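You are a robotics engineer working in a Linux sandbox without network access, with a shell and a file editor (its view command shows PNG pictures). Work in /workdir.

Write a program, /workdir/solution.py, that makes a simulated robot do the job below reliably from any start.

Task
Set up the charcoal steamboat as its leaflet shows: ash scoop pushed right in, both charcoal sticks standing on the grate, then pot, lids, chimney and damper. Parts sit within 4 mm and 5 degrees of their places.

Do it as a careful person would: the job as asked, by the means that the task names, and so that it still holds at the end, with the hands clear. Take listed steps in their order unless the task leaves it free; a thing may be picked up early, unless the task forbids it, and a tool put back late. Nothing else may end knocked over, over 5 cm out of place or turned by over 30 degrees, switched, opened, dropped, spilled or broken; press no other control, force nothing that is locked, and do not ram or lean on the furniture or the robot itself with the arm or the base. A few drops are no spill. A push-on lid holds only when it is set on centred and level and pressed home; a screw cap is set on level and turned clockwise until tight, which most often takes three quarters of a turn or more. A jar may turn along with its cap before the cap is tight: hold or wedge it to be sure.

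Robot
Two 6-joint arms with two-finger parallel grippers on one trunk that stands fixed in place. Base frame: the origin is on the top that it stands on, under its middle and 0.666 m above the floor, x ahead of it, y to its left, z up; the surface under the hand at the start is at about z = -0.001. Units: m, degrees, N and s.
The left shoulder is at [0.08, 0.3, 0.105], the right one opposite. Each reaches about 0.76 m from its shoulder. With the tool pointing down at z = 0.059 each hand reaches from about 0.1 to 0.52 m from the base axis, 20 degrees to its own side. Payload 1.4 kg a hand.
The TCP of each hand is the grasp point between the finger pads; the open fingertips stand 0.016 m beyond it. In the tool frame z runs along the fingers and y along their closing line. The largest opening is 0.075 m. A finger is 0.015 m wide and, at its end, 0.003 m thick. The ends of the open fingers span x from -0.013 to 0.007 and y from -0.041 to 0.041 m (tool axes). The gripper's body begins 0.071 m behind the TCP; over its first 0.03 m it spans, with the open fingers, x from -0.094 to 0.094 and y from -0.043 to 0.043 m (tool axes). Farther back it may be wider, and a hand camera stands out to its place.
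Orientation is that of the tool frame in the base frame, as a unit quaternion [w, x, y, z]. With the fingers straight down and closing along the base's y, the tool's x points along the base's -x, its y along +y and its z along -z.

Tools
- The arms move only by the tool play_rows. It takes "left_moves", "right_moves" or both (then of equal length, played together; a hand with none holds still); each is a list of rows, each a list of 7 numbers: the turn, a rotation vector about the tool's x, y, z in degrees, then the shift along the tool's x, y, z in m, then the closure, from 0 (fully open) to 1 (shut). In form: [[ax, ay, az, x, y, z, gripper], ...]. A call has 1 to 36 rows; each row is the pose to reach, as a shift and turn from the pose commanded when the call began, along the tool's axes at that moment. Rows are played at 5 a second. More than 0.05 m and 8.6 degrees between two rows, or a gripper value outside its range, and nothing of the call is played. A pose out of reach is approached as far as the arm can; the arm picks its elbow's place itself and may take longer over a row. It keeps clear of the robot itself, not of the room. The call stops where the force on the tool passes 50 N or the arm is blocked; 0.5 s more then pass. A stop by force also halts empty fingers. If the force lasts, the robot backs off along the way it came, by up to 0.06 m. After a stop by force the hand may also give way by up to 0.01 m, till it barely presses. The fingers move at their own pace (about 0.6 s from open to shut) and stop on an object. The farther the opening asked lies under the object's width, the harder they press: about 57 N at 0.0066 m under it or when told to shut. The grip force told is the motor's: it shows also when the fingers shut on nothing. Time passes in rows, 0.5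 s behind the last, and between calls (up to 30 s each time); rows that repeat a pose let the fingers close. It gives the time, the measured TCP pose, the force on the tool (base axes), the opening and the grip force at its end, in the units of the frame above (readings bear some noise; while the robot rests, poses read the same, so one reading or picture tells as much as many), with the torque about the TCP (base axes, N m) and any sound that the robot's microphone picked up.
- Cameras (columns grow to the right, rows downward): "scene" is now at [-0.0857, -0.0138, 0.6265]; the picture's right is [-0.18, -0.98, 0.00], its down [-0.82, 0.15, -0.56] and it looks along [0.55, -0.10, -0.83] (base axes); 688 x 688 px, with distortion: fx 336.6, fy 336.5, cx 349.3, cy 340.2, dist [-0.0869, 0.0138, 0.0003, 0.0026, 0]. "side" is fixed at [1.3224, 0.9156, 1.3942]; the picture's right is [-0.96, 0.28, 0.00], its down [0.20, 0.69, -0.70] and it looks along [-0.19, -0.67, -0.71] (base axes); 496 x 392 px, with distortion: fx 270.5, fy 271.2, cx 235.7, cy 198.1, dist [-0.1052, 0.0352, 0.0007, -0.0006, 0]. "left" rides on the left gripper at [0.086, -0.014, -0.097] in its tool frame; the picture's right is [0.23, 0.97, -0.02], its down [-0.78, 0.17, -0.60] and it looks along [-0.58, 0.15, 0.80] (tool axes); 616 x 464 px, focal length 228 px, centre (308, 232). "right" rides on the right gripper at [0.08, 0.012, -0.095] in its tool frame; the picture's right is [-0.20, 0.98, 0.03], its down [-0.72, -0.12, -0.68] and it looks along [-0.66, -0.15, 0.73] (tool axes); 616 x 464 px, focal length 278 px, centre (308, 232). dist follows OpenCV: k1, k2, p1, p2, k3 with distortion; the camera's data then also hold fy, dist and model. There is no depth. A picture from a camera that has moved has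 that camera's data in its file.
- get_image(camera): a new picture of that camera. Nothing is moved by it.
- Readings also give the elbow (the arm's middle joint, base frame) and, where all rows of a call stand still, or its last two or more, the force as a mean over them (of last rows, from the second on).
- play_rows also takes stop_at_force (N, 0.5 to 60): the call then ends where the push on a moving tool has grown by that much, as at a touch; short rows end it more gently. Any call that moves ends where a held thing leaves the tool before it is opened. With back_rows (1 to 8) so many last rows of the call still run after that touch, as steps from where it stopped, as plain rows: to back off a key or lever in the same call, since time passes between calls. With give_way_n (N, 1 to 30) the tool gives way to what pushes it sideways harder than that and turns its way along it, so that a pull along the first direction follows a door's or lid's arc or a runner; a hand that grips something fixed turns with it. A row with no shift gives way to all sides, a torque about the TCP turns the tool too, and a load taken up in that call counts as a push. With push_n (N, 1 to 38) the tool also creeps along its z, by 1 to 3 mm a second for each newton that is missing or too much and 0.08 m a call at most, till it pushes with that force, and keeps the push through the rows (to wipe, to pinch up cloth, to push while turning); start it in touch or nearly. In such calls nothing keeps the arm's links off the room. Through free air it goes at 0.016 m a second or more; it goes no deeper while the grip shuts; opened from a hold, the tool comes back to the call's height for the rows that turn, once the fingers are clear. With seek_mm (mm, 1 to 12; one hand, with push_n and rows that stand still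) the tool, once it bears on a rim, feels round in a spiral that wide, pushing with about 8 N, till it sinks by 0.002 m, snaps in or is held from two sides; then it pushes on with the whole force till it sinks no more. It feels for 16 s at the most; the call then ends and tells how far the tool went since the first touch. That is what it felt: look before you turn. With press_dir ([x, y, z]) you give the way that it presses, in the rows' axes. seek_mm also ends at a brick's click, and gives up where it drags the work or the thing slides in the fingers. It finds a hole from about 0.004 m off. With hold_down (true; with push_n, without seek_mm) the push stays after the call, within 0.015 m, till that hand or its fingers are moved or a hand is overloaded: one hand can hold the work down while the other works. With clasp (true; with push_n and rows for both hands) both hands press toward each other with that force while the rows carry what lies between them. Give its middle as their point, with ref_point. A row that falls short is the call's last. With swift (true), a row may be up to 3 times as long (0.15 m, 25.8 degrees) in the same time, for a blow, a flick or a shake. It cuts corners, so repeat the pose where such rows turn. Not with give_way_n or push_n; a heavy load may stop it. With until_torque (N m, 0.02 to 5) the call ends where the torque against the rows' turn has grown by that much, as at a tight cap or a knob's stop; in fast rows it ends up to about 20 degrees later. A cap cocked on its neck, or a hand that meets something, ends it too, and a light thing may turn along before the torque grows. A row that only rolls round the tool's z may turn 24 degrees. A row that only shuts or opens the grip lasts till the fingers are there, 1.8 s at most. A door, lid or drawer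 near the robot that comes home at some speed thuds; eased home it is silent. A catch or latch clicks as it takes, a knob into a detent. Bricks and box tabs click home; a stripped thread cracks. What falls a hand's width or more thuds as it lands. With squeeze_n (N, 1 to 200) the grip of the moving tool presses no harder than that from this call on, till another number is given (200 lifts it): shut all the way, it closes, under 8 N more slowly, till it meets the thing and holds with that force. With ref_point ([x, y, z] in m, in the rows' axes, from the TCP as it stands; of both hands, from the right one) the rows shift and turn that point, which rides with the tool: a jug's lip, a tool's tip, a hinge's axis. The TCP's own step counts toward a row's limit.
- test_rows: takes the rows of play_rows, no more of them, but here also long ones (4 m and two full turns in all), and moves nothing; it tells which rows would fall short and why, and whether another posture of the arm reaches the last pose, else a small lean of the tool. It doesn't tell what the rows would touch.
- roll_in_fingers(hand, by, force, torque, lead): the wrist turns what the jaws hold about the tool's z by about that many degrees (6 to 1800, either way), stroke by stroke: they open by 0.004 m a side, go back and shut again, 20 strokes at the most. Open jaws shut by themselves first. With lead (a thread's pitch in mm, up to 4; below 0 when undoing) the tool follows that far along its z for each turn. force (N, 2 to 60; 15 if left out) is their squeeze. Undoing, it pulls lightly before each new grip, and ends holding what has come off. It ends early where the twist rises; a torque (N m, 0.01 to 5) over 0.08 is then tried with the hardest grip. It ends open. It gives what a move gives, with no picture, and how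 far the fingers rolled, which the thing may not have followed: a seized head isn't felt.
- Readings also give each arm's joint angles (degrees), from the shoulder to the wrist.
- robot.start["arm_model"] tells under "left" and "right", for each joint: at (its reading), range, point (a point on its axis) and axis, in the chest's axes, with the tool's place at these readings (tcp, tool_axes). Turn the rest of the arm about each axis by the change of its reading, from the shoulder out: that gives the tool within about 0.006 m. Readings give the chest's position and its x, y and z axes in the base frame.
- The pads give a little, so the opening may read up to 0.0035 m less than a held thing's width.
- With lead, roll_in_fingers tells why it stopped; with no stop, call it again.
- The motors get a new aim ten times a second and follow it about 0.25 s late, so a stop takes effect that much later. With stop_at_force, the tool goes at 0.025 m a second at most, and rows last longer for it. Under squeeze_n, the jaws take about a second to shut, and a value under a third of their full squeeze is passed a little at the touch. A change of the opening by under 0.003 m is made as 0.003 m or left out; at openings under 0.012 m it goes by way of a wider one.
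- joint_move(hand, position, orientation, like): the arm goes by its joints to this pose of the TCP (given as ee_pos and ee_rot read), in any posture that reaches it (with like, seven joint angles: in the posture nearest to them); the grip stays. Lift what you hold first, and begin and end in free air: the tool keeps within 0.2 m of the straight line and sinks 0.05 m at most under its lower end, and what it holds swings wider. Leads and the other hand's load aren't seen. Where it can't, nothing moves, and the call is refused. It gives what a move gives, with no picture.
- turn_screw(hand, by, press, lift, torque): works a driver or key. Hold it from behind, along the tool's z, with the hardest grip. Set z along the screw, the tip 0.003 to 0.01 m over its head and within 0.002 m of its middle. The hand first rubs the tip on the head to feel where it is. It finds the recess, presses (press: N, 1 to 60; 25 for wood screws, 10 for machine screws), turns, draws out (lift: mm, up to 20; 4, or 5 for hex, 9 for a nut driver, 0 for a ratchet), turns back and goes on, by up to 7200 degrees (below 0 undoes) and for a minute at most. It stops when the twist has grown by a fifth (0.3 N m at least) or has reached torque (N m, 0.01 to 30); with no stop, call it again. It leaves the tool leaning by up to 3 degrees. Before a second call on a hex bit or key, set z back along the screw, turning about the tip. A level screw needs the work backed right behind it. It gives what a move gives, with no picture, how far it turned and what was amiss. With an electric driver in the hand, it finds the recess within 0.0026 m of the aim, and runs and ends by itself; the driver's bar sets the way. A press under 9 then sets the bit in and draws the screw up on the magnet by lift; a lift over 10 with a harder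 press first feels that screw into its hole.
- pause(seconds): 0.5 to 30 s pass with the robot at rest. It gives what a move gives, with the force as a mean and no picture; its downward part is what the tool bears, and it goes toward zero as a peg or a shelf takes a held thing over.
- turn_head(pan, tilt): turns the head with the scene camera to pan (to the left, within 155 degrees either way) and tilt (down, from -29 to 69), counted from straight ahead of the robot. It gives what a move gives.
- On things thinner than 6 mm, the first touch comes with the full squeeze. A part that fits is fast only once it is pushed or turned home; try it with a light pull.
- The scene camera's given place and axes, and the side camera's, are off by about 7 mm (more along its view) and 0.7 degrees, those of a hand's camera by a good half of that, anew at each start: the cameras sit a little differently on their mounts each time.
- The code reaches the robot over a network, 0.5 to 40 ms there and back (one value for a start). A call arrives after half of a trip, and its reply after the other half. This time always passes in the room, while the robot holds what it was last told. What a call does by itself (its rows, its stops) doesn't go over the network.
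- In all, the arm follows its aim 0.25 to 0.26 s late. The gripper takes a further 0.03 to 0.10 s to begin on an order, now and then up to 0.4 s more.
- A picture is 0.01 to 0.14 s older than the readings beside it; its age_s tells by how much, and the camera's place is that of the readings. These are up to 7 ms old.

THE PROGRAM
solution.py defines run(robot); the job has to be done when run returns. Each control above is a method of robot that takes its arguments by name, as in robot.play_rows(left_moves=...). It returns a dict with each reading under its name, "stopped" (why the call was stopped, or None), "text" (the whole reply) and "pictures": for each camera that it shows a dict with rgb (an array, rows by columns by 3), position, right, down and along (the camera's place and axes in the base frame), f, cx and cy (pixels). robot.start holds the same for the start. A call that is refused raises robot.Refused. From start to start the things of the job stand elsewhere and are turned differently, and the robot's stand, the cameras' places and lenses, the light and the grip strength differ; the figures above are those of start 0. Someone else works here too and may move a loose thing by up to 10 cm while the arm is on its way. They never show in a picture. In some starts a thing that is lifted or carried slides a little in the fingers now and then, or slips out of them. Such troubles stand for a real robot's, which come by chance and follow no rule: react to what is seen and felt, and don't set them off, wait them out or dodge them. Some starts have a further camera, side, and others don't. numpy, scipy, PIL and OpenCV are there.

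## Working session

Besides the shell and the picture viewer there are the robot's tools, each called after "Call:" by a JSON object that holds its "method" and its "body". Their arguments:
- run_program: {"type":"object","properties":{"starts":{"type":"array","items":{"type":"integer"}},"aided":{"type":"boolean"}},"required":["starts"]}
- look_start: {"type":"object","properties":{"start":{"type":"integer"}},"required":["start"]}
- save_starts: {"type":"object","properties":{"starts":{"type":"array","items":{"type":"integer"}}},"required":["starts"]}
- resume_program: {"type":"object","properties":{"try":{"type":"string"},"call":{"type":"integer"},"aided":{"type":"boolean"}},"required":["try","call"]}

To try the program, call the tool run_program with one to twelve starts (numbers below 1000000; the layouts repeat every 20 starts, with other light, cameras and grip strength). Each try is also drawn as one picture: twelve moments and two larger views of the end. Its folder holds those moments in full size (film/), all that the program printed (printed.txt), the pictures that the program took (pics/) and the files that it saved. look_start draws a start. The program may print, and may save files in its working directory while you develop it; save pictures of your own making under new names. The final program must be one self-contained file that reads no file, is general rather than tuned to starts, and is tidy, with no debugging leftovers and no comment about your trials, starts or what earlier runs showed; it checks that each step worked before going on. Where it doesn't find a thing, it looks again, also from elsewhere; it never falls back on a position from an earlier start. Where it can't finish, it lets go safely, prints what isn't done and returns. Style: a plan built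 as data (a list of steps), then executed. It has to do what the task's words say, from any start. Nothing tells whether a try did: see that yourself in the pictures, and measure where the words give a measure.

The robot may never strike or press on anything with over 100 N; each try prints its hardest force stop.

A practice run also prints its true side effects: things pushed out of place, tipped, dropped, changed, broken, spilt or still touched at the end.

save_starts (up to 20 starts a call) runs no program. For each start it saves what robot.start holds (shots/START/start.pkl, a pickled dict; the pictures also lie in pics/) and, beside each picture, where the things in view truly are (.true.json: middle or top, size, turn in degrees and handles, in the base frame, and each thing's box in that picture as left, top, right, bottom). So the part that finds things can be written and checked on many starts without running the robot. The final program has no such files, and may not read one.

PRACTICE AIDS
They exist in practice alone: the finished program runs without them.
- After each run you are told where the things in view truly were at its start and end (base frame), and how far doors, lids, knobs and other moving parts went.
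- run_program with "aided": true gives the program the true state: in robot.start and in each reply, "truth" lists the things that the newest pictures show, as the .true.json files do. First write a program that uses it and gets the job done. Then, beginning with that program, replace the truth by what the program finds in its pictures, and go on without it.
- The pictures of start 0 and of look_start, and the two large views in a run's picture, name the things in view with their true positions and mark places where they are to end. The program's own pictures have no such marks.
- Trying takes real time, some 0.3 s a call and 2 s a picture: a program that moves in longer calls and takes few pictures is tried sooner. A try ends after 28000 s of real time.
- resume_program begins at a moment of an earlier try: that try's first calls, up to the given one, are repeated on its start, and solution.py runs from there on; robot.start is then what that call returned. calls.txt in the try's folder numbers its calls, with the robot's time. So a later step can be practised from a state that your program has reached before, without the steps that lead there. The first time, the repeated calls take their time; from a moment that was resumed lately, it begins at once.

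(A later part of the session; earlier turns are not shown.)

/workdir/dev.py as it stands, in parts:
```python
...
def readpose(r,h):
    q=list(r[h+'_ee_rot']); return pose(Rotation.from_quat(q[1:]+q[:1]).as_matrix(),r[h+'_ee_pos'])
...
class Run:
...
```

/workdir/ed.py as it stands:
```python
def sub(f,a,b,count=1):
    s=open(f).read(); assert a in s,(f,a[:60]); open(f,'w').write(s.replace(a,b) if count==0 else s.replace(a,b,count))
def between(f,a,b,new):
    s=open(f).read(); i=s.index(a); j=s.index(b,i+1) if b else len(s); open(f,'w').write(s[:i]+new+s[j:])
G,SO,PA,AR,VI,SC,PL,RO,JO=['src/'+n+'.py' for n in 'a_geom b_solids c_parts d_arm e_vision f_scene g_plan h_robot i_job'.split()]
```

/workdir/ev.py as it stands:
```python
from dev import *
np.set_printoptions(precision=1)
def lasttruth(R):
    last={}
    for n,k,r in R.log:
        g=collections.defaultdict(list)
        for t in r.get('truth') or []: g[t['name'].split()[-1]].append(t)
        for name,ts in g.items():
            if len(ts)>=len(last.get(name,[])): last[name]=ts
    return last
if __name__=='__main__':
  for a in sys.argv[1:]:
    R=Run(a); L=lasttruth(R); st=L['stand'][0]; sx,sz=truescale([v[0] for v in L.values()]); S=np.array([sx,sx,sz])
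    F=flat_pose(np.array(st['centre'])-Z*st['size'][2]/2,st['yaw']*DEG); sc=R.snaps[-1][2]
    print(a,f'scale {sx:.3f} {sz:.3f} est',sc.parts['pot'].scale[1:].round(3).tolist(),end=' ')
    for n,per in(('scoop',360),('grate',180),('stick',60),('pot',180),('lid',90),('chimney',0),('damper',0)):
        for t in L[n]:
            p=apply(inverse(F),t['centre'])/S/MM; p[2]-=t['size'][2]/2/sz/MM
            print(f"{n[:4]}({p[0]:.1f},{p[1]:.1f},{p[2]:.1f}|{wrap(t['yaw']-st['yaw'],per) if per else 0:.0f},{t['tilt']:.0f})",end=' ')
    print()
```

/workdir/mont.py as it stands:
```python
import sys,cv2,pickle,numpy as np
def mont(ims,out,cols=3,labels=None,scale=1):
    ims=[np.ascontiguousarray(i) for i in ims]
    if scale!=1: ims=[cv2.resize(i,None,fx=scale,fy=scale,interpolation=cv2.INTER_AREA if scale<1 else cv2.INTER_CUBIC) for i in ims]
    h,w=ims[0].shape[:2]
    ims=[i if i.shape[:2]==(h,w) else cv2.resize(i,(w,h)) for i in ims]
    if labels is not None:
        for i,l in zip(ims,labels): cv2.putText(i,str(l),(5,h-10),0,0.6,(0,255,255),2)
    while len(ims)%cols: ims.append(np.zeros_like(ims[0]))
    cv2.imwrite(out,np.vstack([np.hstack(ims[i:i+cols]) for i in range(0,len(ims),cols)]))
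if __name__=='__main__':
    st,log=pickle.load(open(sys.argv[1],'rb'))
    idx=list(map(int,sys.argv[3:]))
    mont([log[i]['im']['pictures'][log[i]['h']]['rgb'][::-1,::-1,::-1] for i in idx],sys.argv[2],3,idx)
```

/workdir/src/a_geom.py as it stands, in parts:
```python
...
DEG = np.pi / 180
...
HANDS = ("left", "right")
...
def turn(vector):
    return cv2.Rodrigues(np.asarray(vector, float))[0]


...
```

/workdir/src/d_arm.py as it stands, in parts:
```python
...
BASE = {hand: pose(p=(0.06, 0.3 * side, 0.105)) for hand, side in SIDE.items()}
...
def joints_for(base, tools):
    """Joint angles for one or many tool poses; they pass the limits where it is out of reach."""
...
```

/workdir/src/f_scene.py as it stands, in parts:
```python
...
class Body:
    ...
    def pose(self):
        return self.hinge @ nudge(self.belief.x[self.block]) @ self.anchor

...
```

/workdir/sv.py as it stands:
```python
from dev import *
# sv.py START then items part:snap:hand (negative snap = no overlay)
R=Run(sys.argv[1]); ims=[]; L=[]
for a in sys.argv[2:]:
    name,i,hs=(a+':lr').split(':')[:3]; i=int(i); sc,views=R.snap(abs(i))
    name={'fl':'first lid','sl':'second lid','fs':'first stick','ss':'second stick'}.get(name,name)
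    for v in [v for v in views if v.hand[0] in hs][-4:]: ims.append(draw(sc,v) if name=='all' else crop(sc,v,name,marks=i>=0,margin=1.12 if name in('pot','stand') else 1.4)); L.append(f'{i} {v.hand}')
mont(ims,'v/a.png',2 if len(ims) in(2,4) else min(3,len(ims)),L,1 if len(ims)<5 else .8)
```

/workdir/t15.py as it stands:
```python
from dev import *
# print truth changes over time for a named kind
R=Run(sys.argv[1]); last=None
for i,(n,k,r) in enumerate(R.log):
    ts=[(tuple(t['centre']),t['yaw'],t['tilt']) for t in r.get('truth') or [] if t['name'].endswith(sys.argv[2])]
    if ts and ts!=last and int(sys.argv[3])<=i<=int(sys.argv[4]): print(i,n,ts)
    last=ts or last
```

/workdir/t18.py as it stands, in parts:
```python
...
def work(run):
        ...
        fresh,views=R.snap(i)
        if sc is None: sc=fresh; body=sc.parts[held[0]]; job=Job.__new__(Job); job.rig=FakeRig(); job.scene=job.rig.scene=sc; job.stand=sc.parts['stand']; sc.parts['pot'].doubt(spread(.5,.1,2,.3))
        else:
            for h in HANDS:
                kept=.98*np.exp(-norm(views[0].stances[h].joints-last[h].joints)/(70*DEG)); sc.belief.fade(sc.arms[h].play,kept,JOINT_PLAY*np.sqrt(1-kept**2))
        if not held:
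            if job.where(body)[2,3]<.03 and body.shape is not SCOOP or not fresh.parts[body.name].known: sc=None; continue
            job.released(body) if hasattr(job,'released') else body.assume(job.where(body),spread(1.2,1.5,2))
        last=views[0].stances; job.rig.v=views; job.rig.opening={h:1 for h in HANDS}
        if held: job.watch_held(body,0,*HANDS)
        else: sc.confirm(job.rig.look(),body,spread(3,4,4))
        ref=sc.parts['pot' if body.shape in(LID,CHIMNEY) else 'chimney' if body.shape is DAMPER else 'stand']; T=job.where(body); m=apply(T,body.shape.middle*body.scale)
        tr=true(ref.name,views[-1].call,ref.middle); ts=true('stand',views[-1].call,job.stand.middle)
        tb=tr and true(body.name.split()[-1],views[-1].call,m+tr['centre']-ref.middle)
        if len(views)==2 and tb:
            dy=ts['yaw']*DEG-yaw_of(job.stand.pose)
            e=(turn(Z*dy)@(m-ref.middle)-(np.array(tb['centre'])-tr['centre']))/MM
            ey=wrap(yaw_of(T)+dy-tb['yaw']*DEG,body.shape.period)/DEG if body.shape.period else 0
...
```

Call:
{"method": "run_program", "body": {"starts": [26,27,28,30,31,32,33,34], "aided": true}}

```text
start 26: the program ran to its end; ended at 432 s after 287 calls; force stops 0; side effects: none; picture: runs/015_start26/film.png
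truly, at the start (base frame, m): ash scoop middle [0.256, -0.171, 0.024], turned 95.0 degrees; fire grate middle [0.215, 0.11, 0.034], turned -115.0 degrees; charcoal stick middle [0.119, 0.194, 0.011], turned 95.0 degrees; charcoal stick middle [0.173, 0.236, 0.032], turned -175.0 degrees; steamboat pot middle [0.375, 0.171, 0.066], turned -97.0 degrees; half lid middle [0.424, -0.269, 0.024], turned 101.0 degrees; half lid middle [0.303, -0.285, 0.024], turned -83.0 degrees; chimney middle [0.419, -0.132, 0.048], turned 173.0 degrees; damper middle [0.43, -0.033, 0.028], turned -132.0 degrees; staff t-shirt middle [0.233, 0.448, 0.04], its own corners (two of the hem, then the upper outer ends) [[0.146, 0.432, 0.003], [0.24, 0.466, 0.0], [0.169, 0.321, 0.011], [0.164, 0.498, 0.0]], the middle of its top edge [0.338, 0.427, 0.003], 12% lying open; light soy bottle middle [0.547, -0.497, 0.12], turned 101.0 degrees; steamboat board middle [0.323, -0.042, 0.005], turned -85.0 degrees; steamboat stand middle [0.276, -0.047, 0.048], turned -85.0 degrees; steamboat leaflet middle [0.577, -0.02, 0.124], turned -85.0 degrees
truly, at the end (base frame, m): ash scoop middle [0.237, -0.051, 0.036], turned -85.0 degrees; fire grate middle [0.275, -0.047, 0.08], turned -85.0 degrees; charcoal stick middle [0.274, -0.028, 0.084], turned -27.0 degrees; charcoal stick middle [0.279, -0.066, 0.084], turned -145.0 degrees; steamboat pot middle [0.277, -0.047, 0.134], turned -85.0 degrees; half lid middle [0.272, 0.002, 0.154], turned -175.0 degrees; half lid middle [0.282, -0.093, 0.154], turned 5.0 degrees; chimney middle [0.278, -0.046, 0.207], turned 148.0 degrees; damper middle [0.278, -0.046, 0.255], turned 143.0 degrees; staff t-shirt middle [0.233, 0.448, 0.04], its own corners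 (two of the hem, then the upper outer ends) [[0.146, 0.432, 0.003], [0.24, 0.466, 0.0], [0.169, 0.321, 0.011], [0.164, 0.498, 0.0]], the middle of its top edge [0.338, 0.427, 0.003], 12% lying open; light soy bottle middle [0.547, -0.497, 0.12], turned 101.0 degrees; steamboat stand middle [0.276, -0.047, 0.048], turned -85.0 degrees; steamboat board middle [0.323, -0.042, 0.005], turned -85.0 degrees; folded staff t-shirt middle [0.067, 0.681, 0.028], turned -84.0 degrees; folded staff t-shirt middle [0.063, 0.675, 0.009], turned -87.0 degrees
The steamboat is set up.
825 s real, 85 s cpu

start 27: the program ran to its end; ended at 493 s after 312 calls; force stops 0; side effects: none; picture: runs/015_start27/film.png
truly, at the start (base frame, m): ash scoop middle [0.206, 0.031, 0.018], turned 50.0 degrees; fire grate middle [0.366, 0.242, 0.026], turned -131.0 degrees; charcoal stick middle [0.334, 0.352, 0.015], turned 115.0 degrees; charcoal stick middle [0.43, 0.389, 0.025], turned 161.0 degrees; steamboat pot middle [0.526, 0.208, 0.053], turned -144.0 degrees; half lid middle [0.234, -0.199, 0.017], turned -33.0 degrees; half lid middle [0.11, -0.115, 0.017], turned 62.0 degrees; chimney middle [0.363, -0.1, 0.038], turned 96.0 degrees; damper middle [0.446, 0.064, 0.021], turned 133.0 degrees; oyster sauce bottle middle [0.238, -0.45, 0.102], turned -172.0 degrees; steamboat stand middle [0.299, 0.102, 0.038], turned -128.0 degrees; steamboat board middle [0.337, 0.072, 0.001], turned -128.0 degrees; staff t-shirt middle [0.61, 0.497, 0.035], its own corners (two of the hem, then the upper outer ends) [[0.534, 0.545, 0.0], [0.629, 0.505, -0.002], [0.474, 0.447, 0.007], [0.593, 0.582, -0.003]], the middle of its top edge [0.673, 0.408, 0.001], 12%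 lying open; steamboat leaflet middle [0.539, -0.087, 0.108], turned -128.0 degrees
truly, at the end (base frame, m): ash scoop middle [0.269, 0.125, 0.028], turned -128.0 degrees; charcoal stick middle [0.311, 0.117, 0.068], turned -9.0 degrees; charcoal stick middle [0.286, 0.087, 0.068], turned -69.0 degrees; steamboat pot middle [0.297, 0.103, 0.11], turned -128.0 degrees; half lid middle [0.327, 0.14, 0.127], turned 142.0 degrees; half lid middle [0.27, 0.066, 0.127], turned -38.0 degrees; chimney middle [0.299, 0.104, 0.172], turned 118.0 degrees; damper middle [0.299, 0.103, 0.211], turned -115.0 degrees; oyster sauce bottle middle [0.238, -0.45, 0.102], turned -172.0 degrees; steamboat stand middle [0.299, 0.102, 0.038], turned -128.0 degrees; steamboat board middle [0.337, 0.072, 0.001], turned -128.0 degrees; steamboat leaflet middle [0.539, -0.087, 0.108], turned -128.0 degrees; staff t-shirt middle [0.61, 0.497, 0.035], its own corners (two of the hem, then the upper outer ends) [[0.534, 0.545, 0.0], [0.629, 0.505, -0.002], [0.474, 0.447, 0.007], [0.593, 0.582, -0.003]], the middle of its top edge [0.673, 0.408, 0.001], 12% lying open
The steamboat is set up.
917 s real, 97 s cpu

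start 28: the program ran to its end; ended at 742 s after 372 calls; force stops 0; side effects: none; picture: runs/015_start28/film.png
truly, at the start (base frame, m): ash scoop middle [0.326, -0.102, 0.023], turned 81.0 degrees; fire grate middle [0.286, 0.246, 0.033], turned -123.0 degrees; charcoal stick middle [0.245, 0.313, 0.031], turned 119.0 degrees; charcoal stick middle [0.252, 0.376, 0.031], turned -86.0 degrees; steamboat pot middle [0.434, 0.326, 0.066], turned -72.0 degrees; half lid middle [0.547, -0.25, 0.023], turned -66.0 degrees; half lid middle [0.378, -0.281, 0.023], turned -94.0 degrees; chimney middle [0.468, -0.109, 0.047], turned -122.0 degrees; damper middle [0.549, 0.046, 0.027], turned -137.0 degrees; steamboat stand middle [0.344, 0.065, 0.047], turned -85.0 degrees; steamboat board middle [0.398, 0.07, 0.003], turned -85.0 degrees; steamboat leaflet middle [0.685, 0.095, 0.142], turned -85.0 degrees; staff t-shirt middle [0.295, 0.628, 0.044], its own corners (two of the hem, then the upper outer ends) [[0.197, 0.61, 0.003], [0.305, 0.65, -0.001], [0.222, 0.484, 0.009], [0.216, 0.685, -0.001]], the middle of its top edge [0.416, 0.604, 0.003], 12% lying open; oyster sauce bottle middle [0.516, 0.637, 0.129], turned 139.0 degrees
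truly, at the end (base frame, m): ash scoop middle [0.297, 0.107, 0.035], turned 23.0 degrees; fire grate middle [0.28, 0.145, 0.079], turned -155.0 degrees; charcoal stick middle [0.261, 0.136, 0.083], turned 83.0 degrees; charcoal stick middle [0.3, 0.154, 0.083], turned -158.0 degrees; steamboat pot middle [0.28, 0.145, 0.134], turned -156.0 degrees; half lid middle [0.343, -0.052, 0.023], turned 0.0 degrees; half lid middle [0.378, -0.281, 0.023], turned -94.0 degrees; chimney middle [0.468, -0.109, 0.047], turned -122.0 degrees; damper middle [0.549, 0.046, 0.027], turned -137.0 degrees; steamboat stand middle [0.281, 0.145, 0.047], turned 23.0 degrees; staff t-shirt middle [0.295, 0.628, 0.044], its own corners (two of the hem, then the upper outer ends) [[0.197, 0.61, 0.003], [0.305, 0.65, -0.001], [0.222, 0.484, 0.009], [0.216, 0.685, -0.001]], the middle of its top edge [0.416, 0.604, 0.003], 12% lying open; steamboat board middle [0.398, 0.07, 0.003], turned -85.0 degrees; oyster sauce bottle middle [0.516, 0.637, 0.129], turned 139.0 degrees
Trying again, as the scoop doesn't go home.
Trying again, as the scoop doesn't go home.
Trying again, as the left arm has no clear way.
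Trying again, as the left arm has no clear way.
Trying again, as the left arm has no clear way.
Trying again, as the left arm has no clear way.
Trying again, as the left arm has no clear way.
Trying again, as the left arm has no clear way.
Trying again, as the left arm has no clear way.
Trying again, as the left arm has no clear way.
Trying again, as the left arm has no clear way.
Stopping, as all attempts failed.
Not done: one half lid on the pot; the other half lid on the pot; the chimney on the pot; the damper in the chimney.
1313 s real, 209 s cpu

start 30: the program ran to its end; ended at 435 s after 298 calls; force stops 0; side effects: none; picture: runs/015_start30/film.png
truly, at the start (base frame, m): ash scoop middle [0.302, -0.18, 0.024], turned -107.0 degrees; fire grate middle [0.276, 0.086, 0.034], turned -103.0 degrees; charcoal stick middle [0.181, 0.178, 0.021], turned -129.0 degrees; charcoal stick middle [0.221, 0.266, 0.032], turned -15.0 degrees; steamboat pot middle [0.437, 0.192, 0.066], turned 43.0 degrees; half lid middle [0.496, -0.337, 0.024], turned 112.0 degrees; half lid middle [0.328, -0.407, 0.024], turned -114.0 degrees; chimney middle [0.524, -0.161, 0.047], turned -138.0 degrees; damper middle [0.512, -0.065, 0.028], turned 90.0 degrees; staff t-shirt middle [0.318, 0.485, 0.044], its own corners (two of the hem, then the upper outer ends) [[0.22, 0.472, 0.004], [0.329, 0.506, 0.001], [0.239, 0.349, 0.011], [0.244, 0.545, 0.0]], the middle of its top edge [0.434, 0.456, 0.004], 12% lying open; steamboat stand middle [0.334, -0.065, 0.048], turned -88.0 degrees; steamboat board middle [0.39, -0.063, 0.005], turned -88.0 degrees; steamboat leaflet middle [0.674, -0.053, 0.127], turned -88.0 degrees
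truly, at the end (base frame, m): ash scoop middle [0.294, -0.068, 0.036], turned -88.0 degrees; fire grate middle [0.333, -0.066, 0.079], turned -88.0 degrees; charcoal stick middle [0.335, -0.087, 0.083], turned 152.0 degrees; charcoal stick middle [0.333, -0.045, 0.083], turned -149.0 degrees; steamboat pot middle [0.334, -0.065, 0.133], turned -87.0 degrees; half lid middle [0.331, -0.015, 0.153], turned -178.0 degrees; half lid middle [0.335, -0.115, 0.153], turned 2.0 degrees; chimney middle [0.335, -0.064, 0.207], turned -135.0 degrees; damper middle [0.335, -0.064, 0.254], turned 60.0 degrees; staff t-shirt middle [0.318, 0.485, 0.044], its own corners (two of the hem, then the upper outer ends) [[0.22, 0.472, 0.004], [0.329, 0.506, 0.001], [0.239, 0.349, 0.011], [0.244, 0.545, 0.0]], the middle of its top edge [0.434, 0.456, 0.004], 12% lying open; steamboat stand middle [0.334, -0.065, 0.048], turned -88.0 degrees; steamboat board middle [0.39, -0.063, 0.005], turned -88.0 degrees
The steamboat is set up.
777 s real, 86 s cpu

start 31: the program ran to its end; ended at 464 s after 310 calls; force stops 0; side effects: none; picture: runs/015_start31/film.png
truly, at the start (base frame, m): ash scoop middle [0.228, -0.143, 0.02], turned 102.0 degrees; fire grate middle [0.212, 0.179, 0.032], turned -36.0 degrees; charcoal stick middle [0.266, 0.352, 0.029], turned 171.0 degrees; charcoal stick middle [0.126, 0.419, 0.003], turned -125.0 degrees; steamboat pot middle [0.382, 0.229, 0.07], turned 50.0 degrees; half lid middle [0.379, -0.31, 0.019], turned 72.0 degrees; half lid middle [0.237, -0.292, 0.019], turned 37.0 degrees; chimney middle [0.452, -0.101, 0.048], turned 84.0 degrees; damper middle [0.429, -0.023, 0.025], turned 33.0 degrees; staff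 t-shirt middle [0.315, 0.555, 0.037], its own corners (two of the hem, then the upper outer ends) [[0.216, 0.555, -0.006], [0.327, 0.573, -0.008], [0.22, 0.428, 0.003], [0.249, 0.624, -0.009]], the middle of its top edge [0.427, 0.512, -0.005], 12% lying open; rice wine bottle middle [0.615, 0.498, 0.126], turned -10.0 degrees; steamboat board middle [0.32, -0.004, -0.003], turned -95.0 degrees; steamboat leaflet middle [0.605, -0.029, 0.131], turned -95.0 degrees; steamboat stand middle [0.265, 0.0, 0.048], turned -95.0 degrees
truly, at the end (base frame, m): ash scoop middle [0.224, 0.004, 0.034], turned -95.0 degrees; fire grate middle [0.264, 0.001, 0.086], turned -95.0 degrees; charcoal stick middle [0.263, -0.023, 0.091], turned 23.0 degrees; charcoal stick middle [0.268, 0.02, 0.091], turned -155.0 degrees; steamboat pot middle [0.265, 0.001, 0.151], turned 85.0 degrees; half lid middle [0.27, 0.052, 0.175], turned 175.0 degrees; half lid middle [0.261, -0.049, 0.175], turned -5.0 degrees; chimney middle [0.267, 0.001, 0.239], turned 110.0 degrees; damper middle [0.268, 0.001, 0.295], turned -3.0 degrees; staff t-shirt middle [0.315, 0.555, 0.037], its own corners (two of the hem, then the upper outer ends) [[0.216, 0.555, -0.006], [0.327, 0.573, -0.008], [0.22, 0.428, 0.003], [0.249, 0.624, -0.009]], the middle of its top edge [0.427, 0.512, -0.005], 12% lying open; rice wine bottle middle [0.615, 0.498, 0.126], turned -10.0 degrees; steamboat stand middle [0.265, 0.0, 0.048], turned -95.0 degrees; steamboat board middle [0.32, -0.004, -0.003], turned -95.0 degrees
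The steamboat is set up.
844 s real, 98 s cpu

start 32: the program ran to its end; ended at 615 s after 403 calls; force stops 0; side effects: none; picture: runs/015_start32/film.png
truly, at the start (base frame, m): ash scoop middle [0.276, -0.187, 0.023], turned 77.0 degrees; fire grate middle [0.265, 0.1, 0.033], turned -112.0 degrees; charcoal stick middle [0.174, 0.202, 0.01], turned 97.0 degrees; charcoal stick middle [0.252, 0.24, 0.031], turned 107.0 degrees; steamboat pot middle [0.419, 0.152, 0.065], turned -35.0 degrees; half lid middle [0.408, -0.33, 0.023], turned -105.0 degrees; half lid middle [0.264, -0.325, 0.023], turned 61.0 degrees; chimney middle [0.449, -0.21, 0.046], turned 34.0 degrees; damper middle [0.471, -0.094, 0.027], turned 63.0 degrees; staff t-shirt middle [0.347, 0.435, 0.039], its own corners (two of the hem, then the upper outer ends) [[0.256, 0.433, 0.002], [0.358, 0.452, -0.001], [0.261, 0.317, 0.01], [0.285, 0.497, -0.001]], the middle of its top edge [0.45, 0.396, 0.002], 12% lying open; carton middle [0.596, 0.404, 0.074], turned -14.0 degrees; light soy bottle middle [0.608, -0.428, 0.122], turned -169.0 degrees; steamboat board middle [0.358, -0.077, 0.004], turned -94.0 degrees; steamboat stand middle [0.305, -0.073, 0.047], turned -94.0 degrees; steamboat leaflet middle [0.618, -0.097, 0.123], turned -94.0 degrees; peanuts jar middle [0.559, -0.569, 0.06], turned 60.0 degrees
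truly, at the end (base frame, m): ash scoop middle [0.268, -0.071, 0.035], turned -94.0 degrees; charcoal stick middle [0.307, -0.054, 0.082], turned 26.0 degrees; charcoal stick middle [0.304, -0.096, 0.082], turned -34.0 degrees; steamboat pot middle [0.304, -0.072, 0.131], turned -94.0 degrees; half lid middle [0.301, -0.119, 0.15], turned -4.0 degrees; half lid middle [0.306, -0.026, 0.15], turned 176.0 degrees; chimney middle [0.305, -0.07, 0.203], turned -28.0 degrees; damper middle [0.306, -0.07, 0.249], turned 27.0 degrees; staff t-shirt middle [0.347, 0.435, 0.039], its own corners (two of the hem, then the upper outer ends) [[0.256, 0.433, 0.002], [0.358, 0.452, -0.001], [0.261, 0.317, 0.01], [0.285, 0.497, -0.001]], the middle of its top edge [0.45, 0.396, 0.002], 12% lying open; steamboat stand middle [0.305, -0.073, 0.047], turned -94.0 degrees; carton middle [0.596, 0.404, 0.074], turned -14.0 degrees; steamboat board middle [0.358, -0.077, 0.004], turned -94.0 degrees; light soy bottle middle [0.608, -0.428, 0.122], turned -169.0 degrees; peanuts jar middle [0.559, -0.569, 0.06], turned 60.0 degrees; folded staff t-shirt middle [0.206, 0.694, 0.027], turned -93.0 degrees; folded staff t-shirt middle [0.2, 0.688, 0.007], turned -96.0 degrees
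Trying again, as the second stick doesn't go home.
The steamboat is set up.
1147 s real, 134 s cpu

start 33: the program ran to its end; ended at 461 s after 305 calls; force stops 0; side effects: none; picture: runs/015_start33/film.png
truly, at the start (base frame, m): ash scoop middle [0.222, -0.19, 0.016], turned 83.0 degrees; fire grate middle [0.245, 0.094, 0.025], turned -50.0 degrees; charcoal stick middle [0.132, 0.146, 0.013], turned 33.0 degrees; charcoal stick middle [0.231, 0.189, 0.023], turned 144.0 degrees; steamboat pot middle [0.385, 0.154, 0.052], turned 175.0 degrees; half lid middle [0.342, -0.327, 0.016], turned -94.0 degrees; half lid middle [0.235, -0.305, 0.016], turned -107.0 degrees; chimney middle [0.423, -0.128, 0.036], turned 67.0 degrees; damper middle [0.436, -0.07, 0.02], turned 53.0 degrees; staff t-shirt middle [0.316, 0.426, 0.034], its own corners (two of the hem, then the upper outer ends) [[0.226, 0.425, -0.002], [0.327, 0.442, -0.005], [0.229, 0.311, 0.005], [0.255, 0.488, -0.005]], the middle of its top edge [0.417, 0.385, -0.002], 12% lying open; steamboat leaflet middle [0.578, -0.11, 0.107], turned -94.0 degrees; steamboat board middle [0.318, -0.079, -0.001], turned -95.0 degrees; steamboat stand middle [0.269, -0.075, 0.037], turned -95.0 degrees; mooncake leaflet middle [0.372, 0.551, -0.191], turned -95.0 degrees
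truly, at the end (base frame, m): ash scoop middle [0.232, -0.072, 0.026], turned -95.0 degrees; charcoal stick middle [0.266, -0.093, 0.067], turned -36.0 degrees; charcoal stick middle [0.27, -0.055, 0.067], turned 84.0 degrees; steamboat pot middle [0.269, -0.075, 0.11], turned 88.0 degrees; half lid middle [0.266, -0.12, 0.127], turned -5.0 degrees; half lid middle [0.273, -0.029, 0.127], turned 175.0 degrees; chimney middle [0.269, -0.074, 0.174], turned 33.0 degrees; damper middle [0.27, -0.074, 0.214], turned 20.0 degrees; staff t-shirt middle [0.316, 0.426, 0.034], its own corners (two of the hem, then the upper outer ends) [[0.226, 0.425, -0.002], [0.327, 0.442, -0.005], [0.229, 0.311, 0.005], [0.255, 0.488, -0.005]], the middle of its top edge [0.417, 0.385, -0.002], 12% lying open; steamboat stand middle [0.269, -0.075, 0.037], turned -95.0 degrees; steamboat board middle [0.318, -0.079, -0.001], turned -95.0 degrees; folded staff t-shirt middle [0.181, 0.683, 0.021], turned -94.0 degrees; folded staff t-shirt middle [0.175, 0.677, 0.003], turned -97.0 degrees; steamboat leaflet middle [0.578, -0.11, 0.107], turned -94.0 degrees
Trying again, as the chimney isn't where it was.
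The steamboat is set up.
834 s real, 91 s cpu

start 34: the program ran to its end; ended at 430 s after 297 calls; force stops 0; side effects: none; picture: runs/015_start34/film.png
truly, at the start (base frame, m): ash scoop middle [0.247, -0.238, 0.019], turned 68.0 degrees; fire grate middle [0.248, 0.046, 0.029], turned -35.0 degrees; charcoal stick middle [0.189, 0.165, 0.027], turned -28.0 degrees; charcoal stick middle [0.186, 0.227, 0.027], turned 79.0 degrees; steamboat pot middle [0.378, 0.137, 0.061], turned 58.0 degrees; half lid middle [0.432, -0.343, 0.018], turned 92.0 degrees; half lid middle [0.284, -0.367, 0.018], turned 85.0 degrees; chimney middle [0.416, -0.203, 0.042], turned 169.0 degrees; damper middle [0.434, -0.093, 0.023], turned 111.0 degrees; black vinegar bottle middle [0.491, 0.45, 0.119], turned 11.0 degrees; staff t-shirt middle [0.264, 0.415, 0.036], its own corners (two of the hem, then the upper outer ends) [[0.173, 0.404, -0.003], [0.273, 0.433, -0.005], [0.191, 0.288, 0.006], [0.196, 0.471, -0.006]], the middle of its top edge [0.372, 0.387, -0.002], 12% lying open; steamboat board middle [0.328, -0.097, -0.001], turned -88.0 degrees; steamboat stand middle [0.278, -0.099, 0.042], turned -88.0 degrees; steamboat leaflet middle [0.595, -0.093, 0.126], turned -88.0 degrees; light soy bottle middle [0.053, -0.529, 0.119], turned -124.0 degrees
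truly, at the end (base frame, m): ash scoop middle [0.241, -0.101, 0.031], turned -88.0 degrees; fire grate middle [0.278, -0.099, 0.074], turned -88.0 degrees; charcoal stick middle [0.279, -0.118, 0.078], turned -29.0 degrees; charcoal stick middle [0.276, -0.079, 0.078], turned 92.0 degrees; steamboat pot middle [0.278, -0.098, 0.128], turned 92.0 degrees; half lid middle [0.276, -0.052, 0.147], turned -178.0 degrees; half lid middle [0.279, -0.143, 0.147], turned 2.0 degrees; chimney middle [0.277, -0.098, 0.2], turned 114.0 degrees; damper middle [0.278, -0.098, 0.247], turned 47.0 degrees; staff t-shirt middle [0.264, 0.415, 0.036], its own corners (two of the hem, then the upper outer ends) [[0.173, 0.404, -0.003], [0.273, 0.433, -0.005], [0.191, 0.288, 0.006], [0.196, 0.471, -0.006]], the middle of its top edge [0.372, 0.387, -0.002], 12% lying open; black vinegar bottle middle [0.491, 0.45, 0.119], turned 11.0 degrees; light soy bottle middle [0.053, -0.529, 0.119], turned -124.0 degrees; steamboat stand middle [0.278, -0.099, 0.042], turned -88.0 degrees; steamboat board middle [0.328, -0.097, -0.001], turned -88.0 degrees; folded staff t-shirt middle [0.096, 0.659, 0.023], turned -87.0 degrees; folded staff t-shirt middle [0.091, 0.653, 0.003], turned -90.0 degrees
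The steamboat is set up.
803 s real, 84 s cpu
```

```bash
cd /workdir && python t15.py 28 stand 0 400 | cut -c1-70 | awk '{printf "%s %s%s%s%s| ", $1,$3,$4,$6,$7}'; echo; sed -n 1,60p runs/015_start28/notes.txt | sed -E 's/ (boar|pot|fid|sid|grat|chim|damp|ftic|stic):[^ ]+//g' | cut -c1-120
```

```text
0 [((0.344,0.065,-85.0,0)]| 73 [((0.355,0.067,-83.0,0)]| 76 [((0.364,0.13,-48.0,0)]| 77 [((0.325,0.153,3.0,0)]| 78 [((0.298,0.13,28.0,0)]| 84 [((0.303,0.135,32.0,0)]| 87 [((0.29,0.143,27.0,0)]| 88 [((0.289,0.143,27.0,0)]| 91 [((0.281,0.145,24.0,0)]| 95 [((0.281,0.145,23.0,0)]| 
[24 55s]   look 0 l r stan:9/9 scoo:8/7
[24 57s] MOVE scoop right cost 3.5 to [312.3 -92.7  -0.4] tilt 20.0 width 17.2
[27 82s]   look 2 r stan:7 scoo:9
[29 85s]   glide right [ -0.3   1.7 -10.3] left [-1.2  1.3 -1.6] 0.3
[30 87s]   glide right [ -1.2   1.3 -31.6] left [ 0.6 -0.1  0.2] 0.2
[31 88s]   look 4 r stan:9 scoo:7
[32 90s] opening 17.4 for 17.2
[33 94s]   glide right [ 0.  0. 40.] left [-0.7  0.2  2.4] 0.1
[34 94s]   look 6 r stan:7 scoo*:8
[37 102s]   look 8 l r stan:9/- scoo*:6/9
[38 107s]   glide right [ -0.5   0.2 -34. ] left [ 0.6 -0.1 -1.3] 0.4
[40 109s]   look 10 l r stan:9/- scoo*:6/8
[40 109s] line up [-0.5 -0.6  1.8] 0.4
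[41 113s]   glide right [ 0.5  0.6 -7.7] left [-0.1 -0.  -2. ] 0.3
[43 115s]   look 12 l r stan:9/- scoo*:6/8
[43 115s] sits? scoop [ 0.2 -0.3  1.1] 0.6
[45 123s]   glide right [ 0.  0. 40.] left [-0.3  0.   2.8] 0.1
[47 125s]   look 14 l r stan:9/- scoo:7/9
[47 125s] MOVE scoop right cost 1.3 to [306.1  63.8  12.5] tilt 20.0 width 17.2
[50 139s]   look 16 r stan:9 scoo:7
[52 141s]   glide right [ -0.2   1.1 -10.6] left [ 0.5  1.1 -1.4] 0.4
[53 143s]   glide right [  0.5   1.1 -31.4] left [-0.2  0.7 -0.6] 0.5
[54 145s]   look 18 r stan:8 scoo:7
[55 148s] opening 17.4 for 17.2
[56 151s]   glide right [ 0.  0. 40.] left [-0.3  0.4  2.5] 0.3
[57 152s]   look 20 r stan:9 scoo*:7
[61 171s]   look 22 l r stan:10/9 scoo*:8/7
[62 179s]   glide right [  3.1  -0.5 -73.3] left [ 1.2  0.3 -1.2] 0.6
[64 181s]   look 24 l r stan:9/9 scoo*:6/8
[64 181s] line up [-2.1 -0.4  0.2] 0.5
[65 184s]   glide right [ 2.   0.4 -0.7] left [1.8 0.9 1.2] 0.5
[67 185s]   look 26 l r stan:9/9 scoo*:6/7
[67 185s] line up [-2.5 -0.9 -1.5] 0.7
[68 188s]   glide right [2.4 1.4 1.7] left [ 0.3 -1.  -0.4] 0.5
[70 189s]   look 28 l r stan:9/9 scoo*:6/7
[70 189s] line up [-0.2  0.9  1. ] 1.0
[71 192s]   glide right [16.5  0.8 -1.6] left [ 0.1  0.2 -0.1] 0.5
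[73 194s]   look 30 l r stan:9/9 scoo*:5/5
[73 195s] line up [ 0.2 -1.1  0.5] 0.7
[74 202s]   glide right [20.3  2.6 -0.6] left [ 5.8  2.6 -1.1] 1.6
[76 203s]   look 32 l r stan:2/4 scoo*:5/5
[76 204s]   SUSPECT stand 0.2 162 True
[76 205s] line up [-89.7  15.4  -0.4] 139.6
[79 284s]   glide right [189.1 -42.7  -1. ] left [-3.8  2.1 -0.6] 0.7
[81 286s]   look 34 l r stan:0/0 scoo*:0/1
[81 288s] line up [ 2.3 -4.5 -1.5] 1.0
[82 293s]   glide right [-1.8  5.   0.7] left [-2.2  1.2  0.4] 0.6
[84 296s]   look 36 l r stan:0/0 scoo*:0/1
[84 299s] line up [ 3.5 -1.9 -1.4] 0.7
[85 310s]   glide right [27.3  4.6  0.8] left [-21.9 -18.6 -53.2] 10.9
[87 312s]   look 38 l r stan:0/0 scoo*:1/5
[87 312s]   SUSPECT pot 0.1 127 False
[87 313s]   SUSPECT chimney 0.2 34 False
[87 316s] line up [15.9 16.8 54.2] 9.7
[88 341s]   glide right [-83.1 -22.4 -53.3] left [-9.6  1.9 -0.7] 1.9
[89 347s]   glide right [-9.6  1.9 -0.7] left [-8.3  2.1 -0.7] 1.8
[91 349s]   look 40 l r stan:0/0 scoo*:0/0
[91 351s] line up [14.5 -1.5 -1.3] 2.5
[92 363s]   glide right [-13.6   2.3  -0.5] left [-3.5  0.9 -0. ] 1.5
[93 367s]   glide right [-3.5  0.9 -0. ] left [-3.3  1.3  0.2] 1.3
```

```bash
cd /workdir && python ev.py 26 27 30 31 32 33 34 | sed -E 's/scale.*\] //'; grep -h -E "SUSPECT|found" runs/015_*/notes.txt | cut -c1-100
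```

```text
26 scoo(0.6,-40.2,11.3|0,0) grat(-0.1,-1.0,44.8|0,0) stic(-19.6,-0.3,50.7|-2,180) stic(19.7,1.4,50.7|0,0) pot(0.1,1.0,66.4|0,0) lid(-50.4,0.3,127.9|0,0) lid(47.5,2.0,127.9|0,0) chim(-0.8,2.1,157.0|0,0) damp(-0.8,2.1,222.9|0,0) 
27 scoo(0.4,-39.6,11.7|0,0) grat(1.5,-0.2,45.0|0,0) stic(-20.1,0.2,50.3|-1,0) stic(20.7,-1.1,50.3|-1,0) pot(0.5,-2.3,66.1|0,0) lid(-49.4,-1.4,127.5|0,0) lid(48.4,-0.7,127.5|0,0) chim(-1.6,-1.3,156.7|0,0) damp(-0.8,-0.6,221.6|0,0) 
30 scoo(1.6,-39.6,11.4|0,0) grat(1.0,-1.0,44.4|0,0) stic(21.7,0.2,49.9|0,0) stic(-19.8,-0.3,49.9|-1,0) pot(-0.0,0.0,65.7|1,0) lid(-49.4,-1.2,127.4|0,0) lid(49.4,-0.7,127.4|0,0) chim(-1.0,1.0,157.5|0,0) damp(-1.0,1.0,222.6|0,0) 
31 scoo(-0.4,-39.8,11.9|0,0) grat(-0.9,-1.0,44.8|0,0) stic(22.3,0.0,51.0|-2,0) stic(-19.5,1.2,51.0|0,180) pot(-1.0,-0.1,66.6|0,0) lid(-50.5,0.4,128.2|0,0) lid(47.5,0.3,128.2|0,0) chim(-1.1,1.8,157.4|0,0) damp(-1.2,2.8,222.3|0,0) 
32 scoo(0.6,-39.4,11.5|0,0) grat(2.1,0.1,44.5|0,0) stic(-20.3,0.7,50.5|0,0) stic(24.5,0.6,50.5|0,0) pot(-1.0,-1.1,66.0|0,0) lid(49.1,-0.8,127.0|0,0) lid(-49.9,-2.4,127.0|0,0) chim(-3.2,-0.2,156.5|0,0) damp(-3.3,0.8,221.6|0,0) 
33 scoo(0.3,-40.5,10.9|0,0) grat(-1.0,-1.2,44.6|0,0) stic(19.8,-1.5,49.7|-1,0) stic(-21.8,-0.8,49.7|-1,0) pot(0.0,0.0,65.7|3,0) lid(49.2,1.0,126.9|0,0) lid(-50.4,-0.0,126.9|0,0) chim(-1.1,-0.1,157.2|0,0) damp(-1.2,1.0,221.8|0,0) 
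34 scoo(0.8,-40.0,12.4|0,0) grat(0.0,0.0,45.6|0,0) stic(20.5,0.4,51.5|-1,0) stic(-21.6,-1.4,51.5|0,0) pot(-1.1,0.0,67.4|0,0) lid(-50.8,-0.4,127.8|0,0) lid(47.5,-0.6,127.8|0,0) chim(-1.1,-1.0,157.0|0,0) damp(-1.1,0.0,222.9|0,0) 
[76 204s]   SUSPECT stand 0.2 162 True
[87 312s]   SUSPECT pot 0.1 127 False
[87 313s]   SUSPECT chimney 0.2 34 False
[119 463s]   SUSPECT pot 0.1 138 False
[124 512s]   SUSPECT grate 0.1 71 True
[124 513s] found stand [283.  146.6  38.8] 23.0 0.0
[126 527s]   SUSPECT first stick 0.1 37 True
[236 607s]   SUSPECT chimney 0.1 110 True
[243 627s] found chimney [ 395.4 -185.7   33. ] 0.0 0.0
```

```bash
cd /workdir && python t15.py 28 scoop 54 74; python - <<'E'
from ed import *
sub('t18.py',"job.rig.opening={h:1 for h in HANDS}","job.rig.opening={h:1 for h in HANDS}\n        if i>int(os.environ.get('END',999)): break")
E
END=30 python t18.py scoop -v 015_start28 | tail -8; python sv.py 28 scoop:30 scoop:-32
```

```text
55 play_rows [((0.312, -0.096, 0.06), 27.0, 0)]
57 play_rows [((0.223, 0.062, 0.144), -85.0, 1)]
58 play_rows [((0.221, 0.055, 0.111), -85.0, 1)]
61 play_rows [((0.223, 0.054, 0.039), -85.0, 2)]
64 play_rows [((0.222, 0.054, 0.037), -85.0, 2)]
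67 play_rows [((0.225, 0.055, 0.039), -85.0, 2)]
70 play_rows [((0.241, 0.055, 0.037), -86.0, 1)]
73 play_rows [((0.255, 0.054, 0.037), -86.0, 1)]
28 13 scoop free [-0.3 -0.7 -0.8] -0.4 0.7 s0.83
28 21 scoop held [ 0.8 -0.7 -1.2] -0.5 1.1 s0.80
28 23 scoop held [-0.2  0.2 -0.8] 0.4 -1.0 s0.69
28 25 scoop held [ 0.3 -0.5 -1. ] 0.5 -0.8 s0.67
28 27 scoop held [-0.5  0.3 -0.6] 0.3 -0.6 s0.65
28 29 scoop held [ 0.3 -0.3 -0. ] 0.7 -0.1 s0.56
scoop held 8 rms xy z yaw tilt [0.61, 0.77, 0.41, 0.77] mean z -0.7 max [1.1 1.2 0.7 1.1]
scoop free 1 rms xy z yaw tilt [0.74, 0.78, 0.41, 0.7] mean z -0.8 max [0.7 0.8 0.4 0.7]
```

View /workdir/v/a.png

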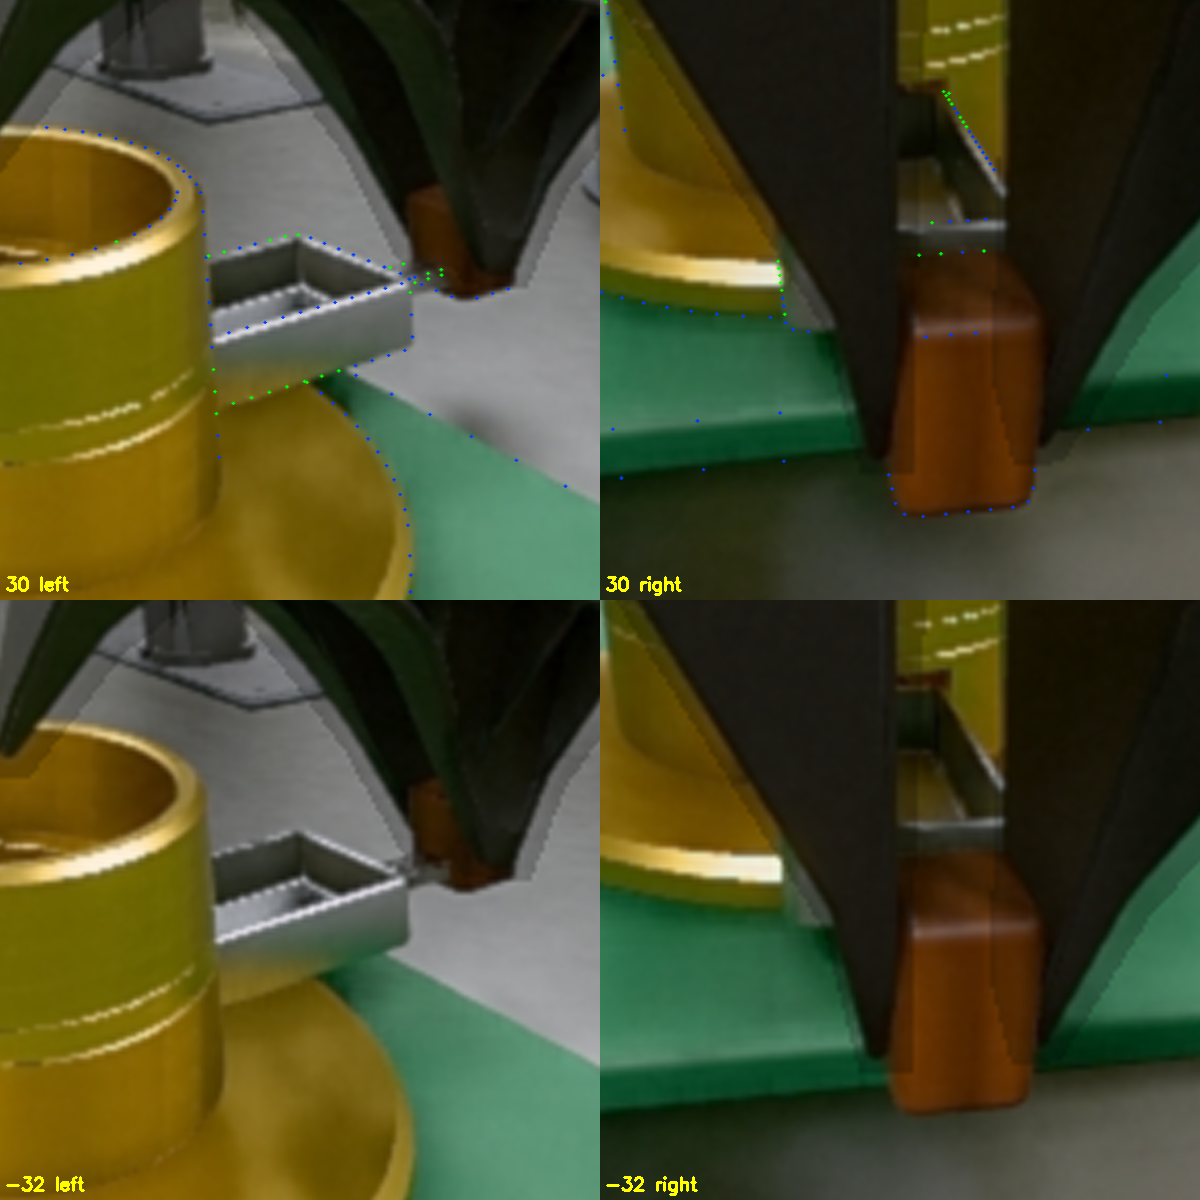

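```bash
cd /workdir && cat > t20.py <<'E'
from dev import *
def data(run):
    R=Run(run); T={h:readpose(R.start,h) for h in HANDS}; q={h:joints_for(BASE[h],T[h]) for h in HANDS}; out=[]; c0=dict(q)
    for n,k,r in R.log:
        if n=='get_image':
            for h in HANDS:
                if h+'_ee_pos' in r: q[h]=joints_for(BASE[h],readpose(r,h))
            continue
        for h in HANDS:
            q1=joints_for(BASE[h],readpose(r,h))
            if h+'_moves' in k:
                m=np.array(k[h+'_moves'][-1]); T[h]=T[h]@pose(turn(m[:3]*DEG),m[3:6]); c=joints_for(BASE[h],T[h])
                if r['stopped'] or 'out of reach' in r['text']: T[h]=readpose(r,h); c=q1
                else: out.append(np.r_[h=='left','stop_at_force' in k,m[6],c0[h]/DEG,q[h]/DEG,c/DEG,q1/DEG,r[h+'_opening']])
                c0[h]=c
            q[h]=q1
    return np.array(out)
if __name__=='__main__':
    D={r:data(r) for r in ['26','27','28','30','31','33','34']}; pickle.dump(D,open('v/fric.pkl','wb'))
    for r,d in D.items():
      for hand in(0,1):
        g=d[(d[:,1]==1)&(d[:,0]==hand)&~((d[:,2]==1)&(d[:,-1]>.04))]; c0,q0,c,q1=g[:,3:9],g[:,9:15],g[:,15:21],g[:,21:27]; s=''
        for j in range(6):
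            e=(c-q1)[:,j]; m=(q1-q0)[:,j]; p,n=e[m>.15],e[m<-.15]
            s+=f' | {(np.median(p)-np.median(n))/2:.2f} {(np.median(p)+np.median(n))/2:+.2f} ±{np.median(np.abs(np.r_[p-np.median(p),n-np.median(n)])):.2f}'
        print(r,hand,len(g),s)
E
python t20.py 2>/dev/null
```

```text
26 0 33  | -0.07 -0.18 ±0.13 | 0.18 -0.02 ±0.14 | 0.06 -0.09 ±0.16 | 0.25 -0.16 ±0.29 | 0.21 +0.16 ±0.19 | 0.09 +0.24 ±0.11
26 1 24  | -0.06 -0.05 ±0.04 | 0.24 +0.05 ±0.15 | 0.15 -0.05 ±0.10 | 0.50 -0.00 ±0.19 | 0.27 +0.06 ±0.05 | 0.21 +0.10 ±0.12
27 0 15  | 0.06 -0.01 ±0.04 | 0.20 -0.05 ±0.06 | 0.16 -0.07 ±0.09 | 0.31 -0.02 ±0.09 | 0.24 +0.12 ±0.01 | 0.15 -0.00 ±0.04
27 1 47  | -0.01 +0.06 ±0.07 | 0.10 -0.13 ±0.11 | 0.06 -0.03 ±0.16 | 0.23 +0.05 ±0.15 | 0.20 -0.07 ±0.07 | 0.21 -0.02 ±0.09
28 0 54  | 0.03 +0.02 ±0.10 | 0.13 +0.01 ±0.19 | 0.04 +0.07 ±0.22 | 0.29 -0.19 ±0.36 | 0.07 +0.31 ±0.32 | 0.19 -0.01 ±0.20
28 1 36  | -0.01 +0.07 ±0.05 | 0.09 -0.18 ±0.08 | 0.06 +0.21 ±0.15 | 0.27 -0.15 ±0.18 | 0.11 +0.02 ±0.13 | 0.13 -0.04 ±0.13
30 0 38  | 0.09 -0.09 ±0.11 | 0.09 -0.00 ±0.13 | 0.04 -0.00 ±0.09 | 0.29 -0.03 ±0.19 | 0.19 +0.01 ±0.12 | 0.19 +0.10 ±0.21
30 1 23  | -0.02 +0.01 ±0.05 | 0.14 +0.02 ±0.14 | -0.09 +0.04 ±0.11 | 0.22 +0.08 ±0.19 | 0.19 -0.05 ±0.06 | 0.21 +0.03 ±0.06
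31 0 39  | 0.04 -0.07 ±0.05 | 0.09 +0.12 ±0.11 | 0.14 -0.09 ±0.18 | 0.30 +0.03 ±0.22 | 0.02 +0.13 ±0.21 | 0.07 +0.04 ±0.15
31 1 26  | -0.04 +0.01 ±0.10 | 0.13 +0.04 ±0.08 | 0.27 -0.25 ±0.17 | 0.40 +0.20 ±0.32 | 0.15 -0.05 ±0.16 | -0.02 +0.02 ±0.18
33 0 38  | -0.01 -0.02 ±0.10 | 0.10 -0.04 ±0.14 | 0.16 +0.02 ±0.18 | 0.34 -0.07 ±0.20 | 0.19 -0.07 ±0.18 | 0.09 +0.17 ±0.10
33 1 26  | -0.03 +0.03 ±0.10 | 0.00 -0.05 ±0.05 | -0.01 +0.04 ±0.30 | 0.24 -0.10 ±0.20 | 0.32 -0.13 ±0.10 | 0.24 +0.09 ±0.19
34 0 43  | 0.02 +0.01 ±0.06 | 0.03 -0.01 ±0.16 | 0.11 -0.12 ±0.13 | 0.25 +0.08 ±0.12 | 0.16 -0.10 ±0.12 | 0.06 -0.03 ±0.15
34 1 16  | 0.01 -0.01 ±0.13 | 0.07 -0.02 ±0.11 | 0.01 +0.05 ±0.11 | 0.20 -0.15 ±0.10 | 0.24 +0.07 ±0.10 | 0.13 -0.02 ±0.17
```

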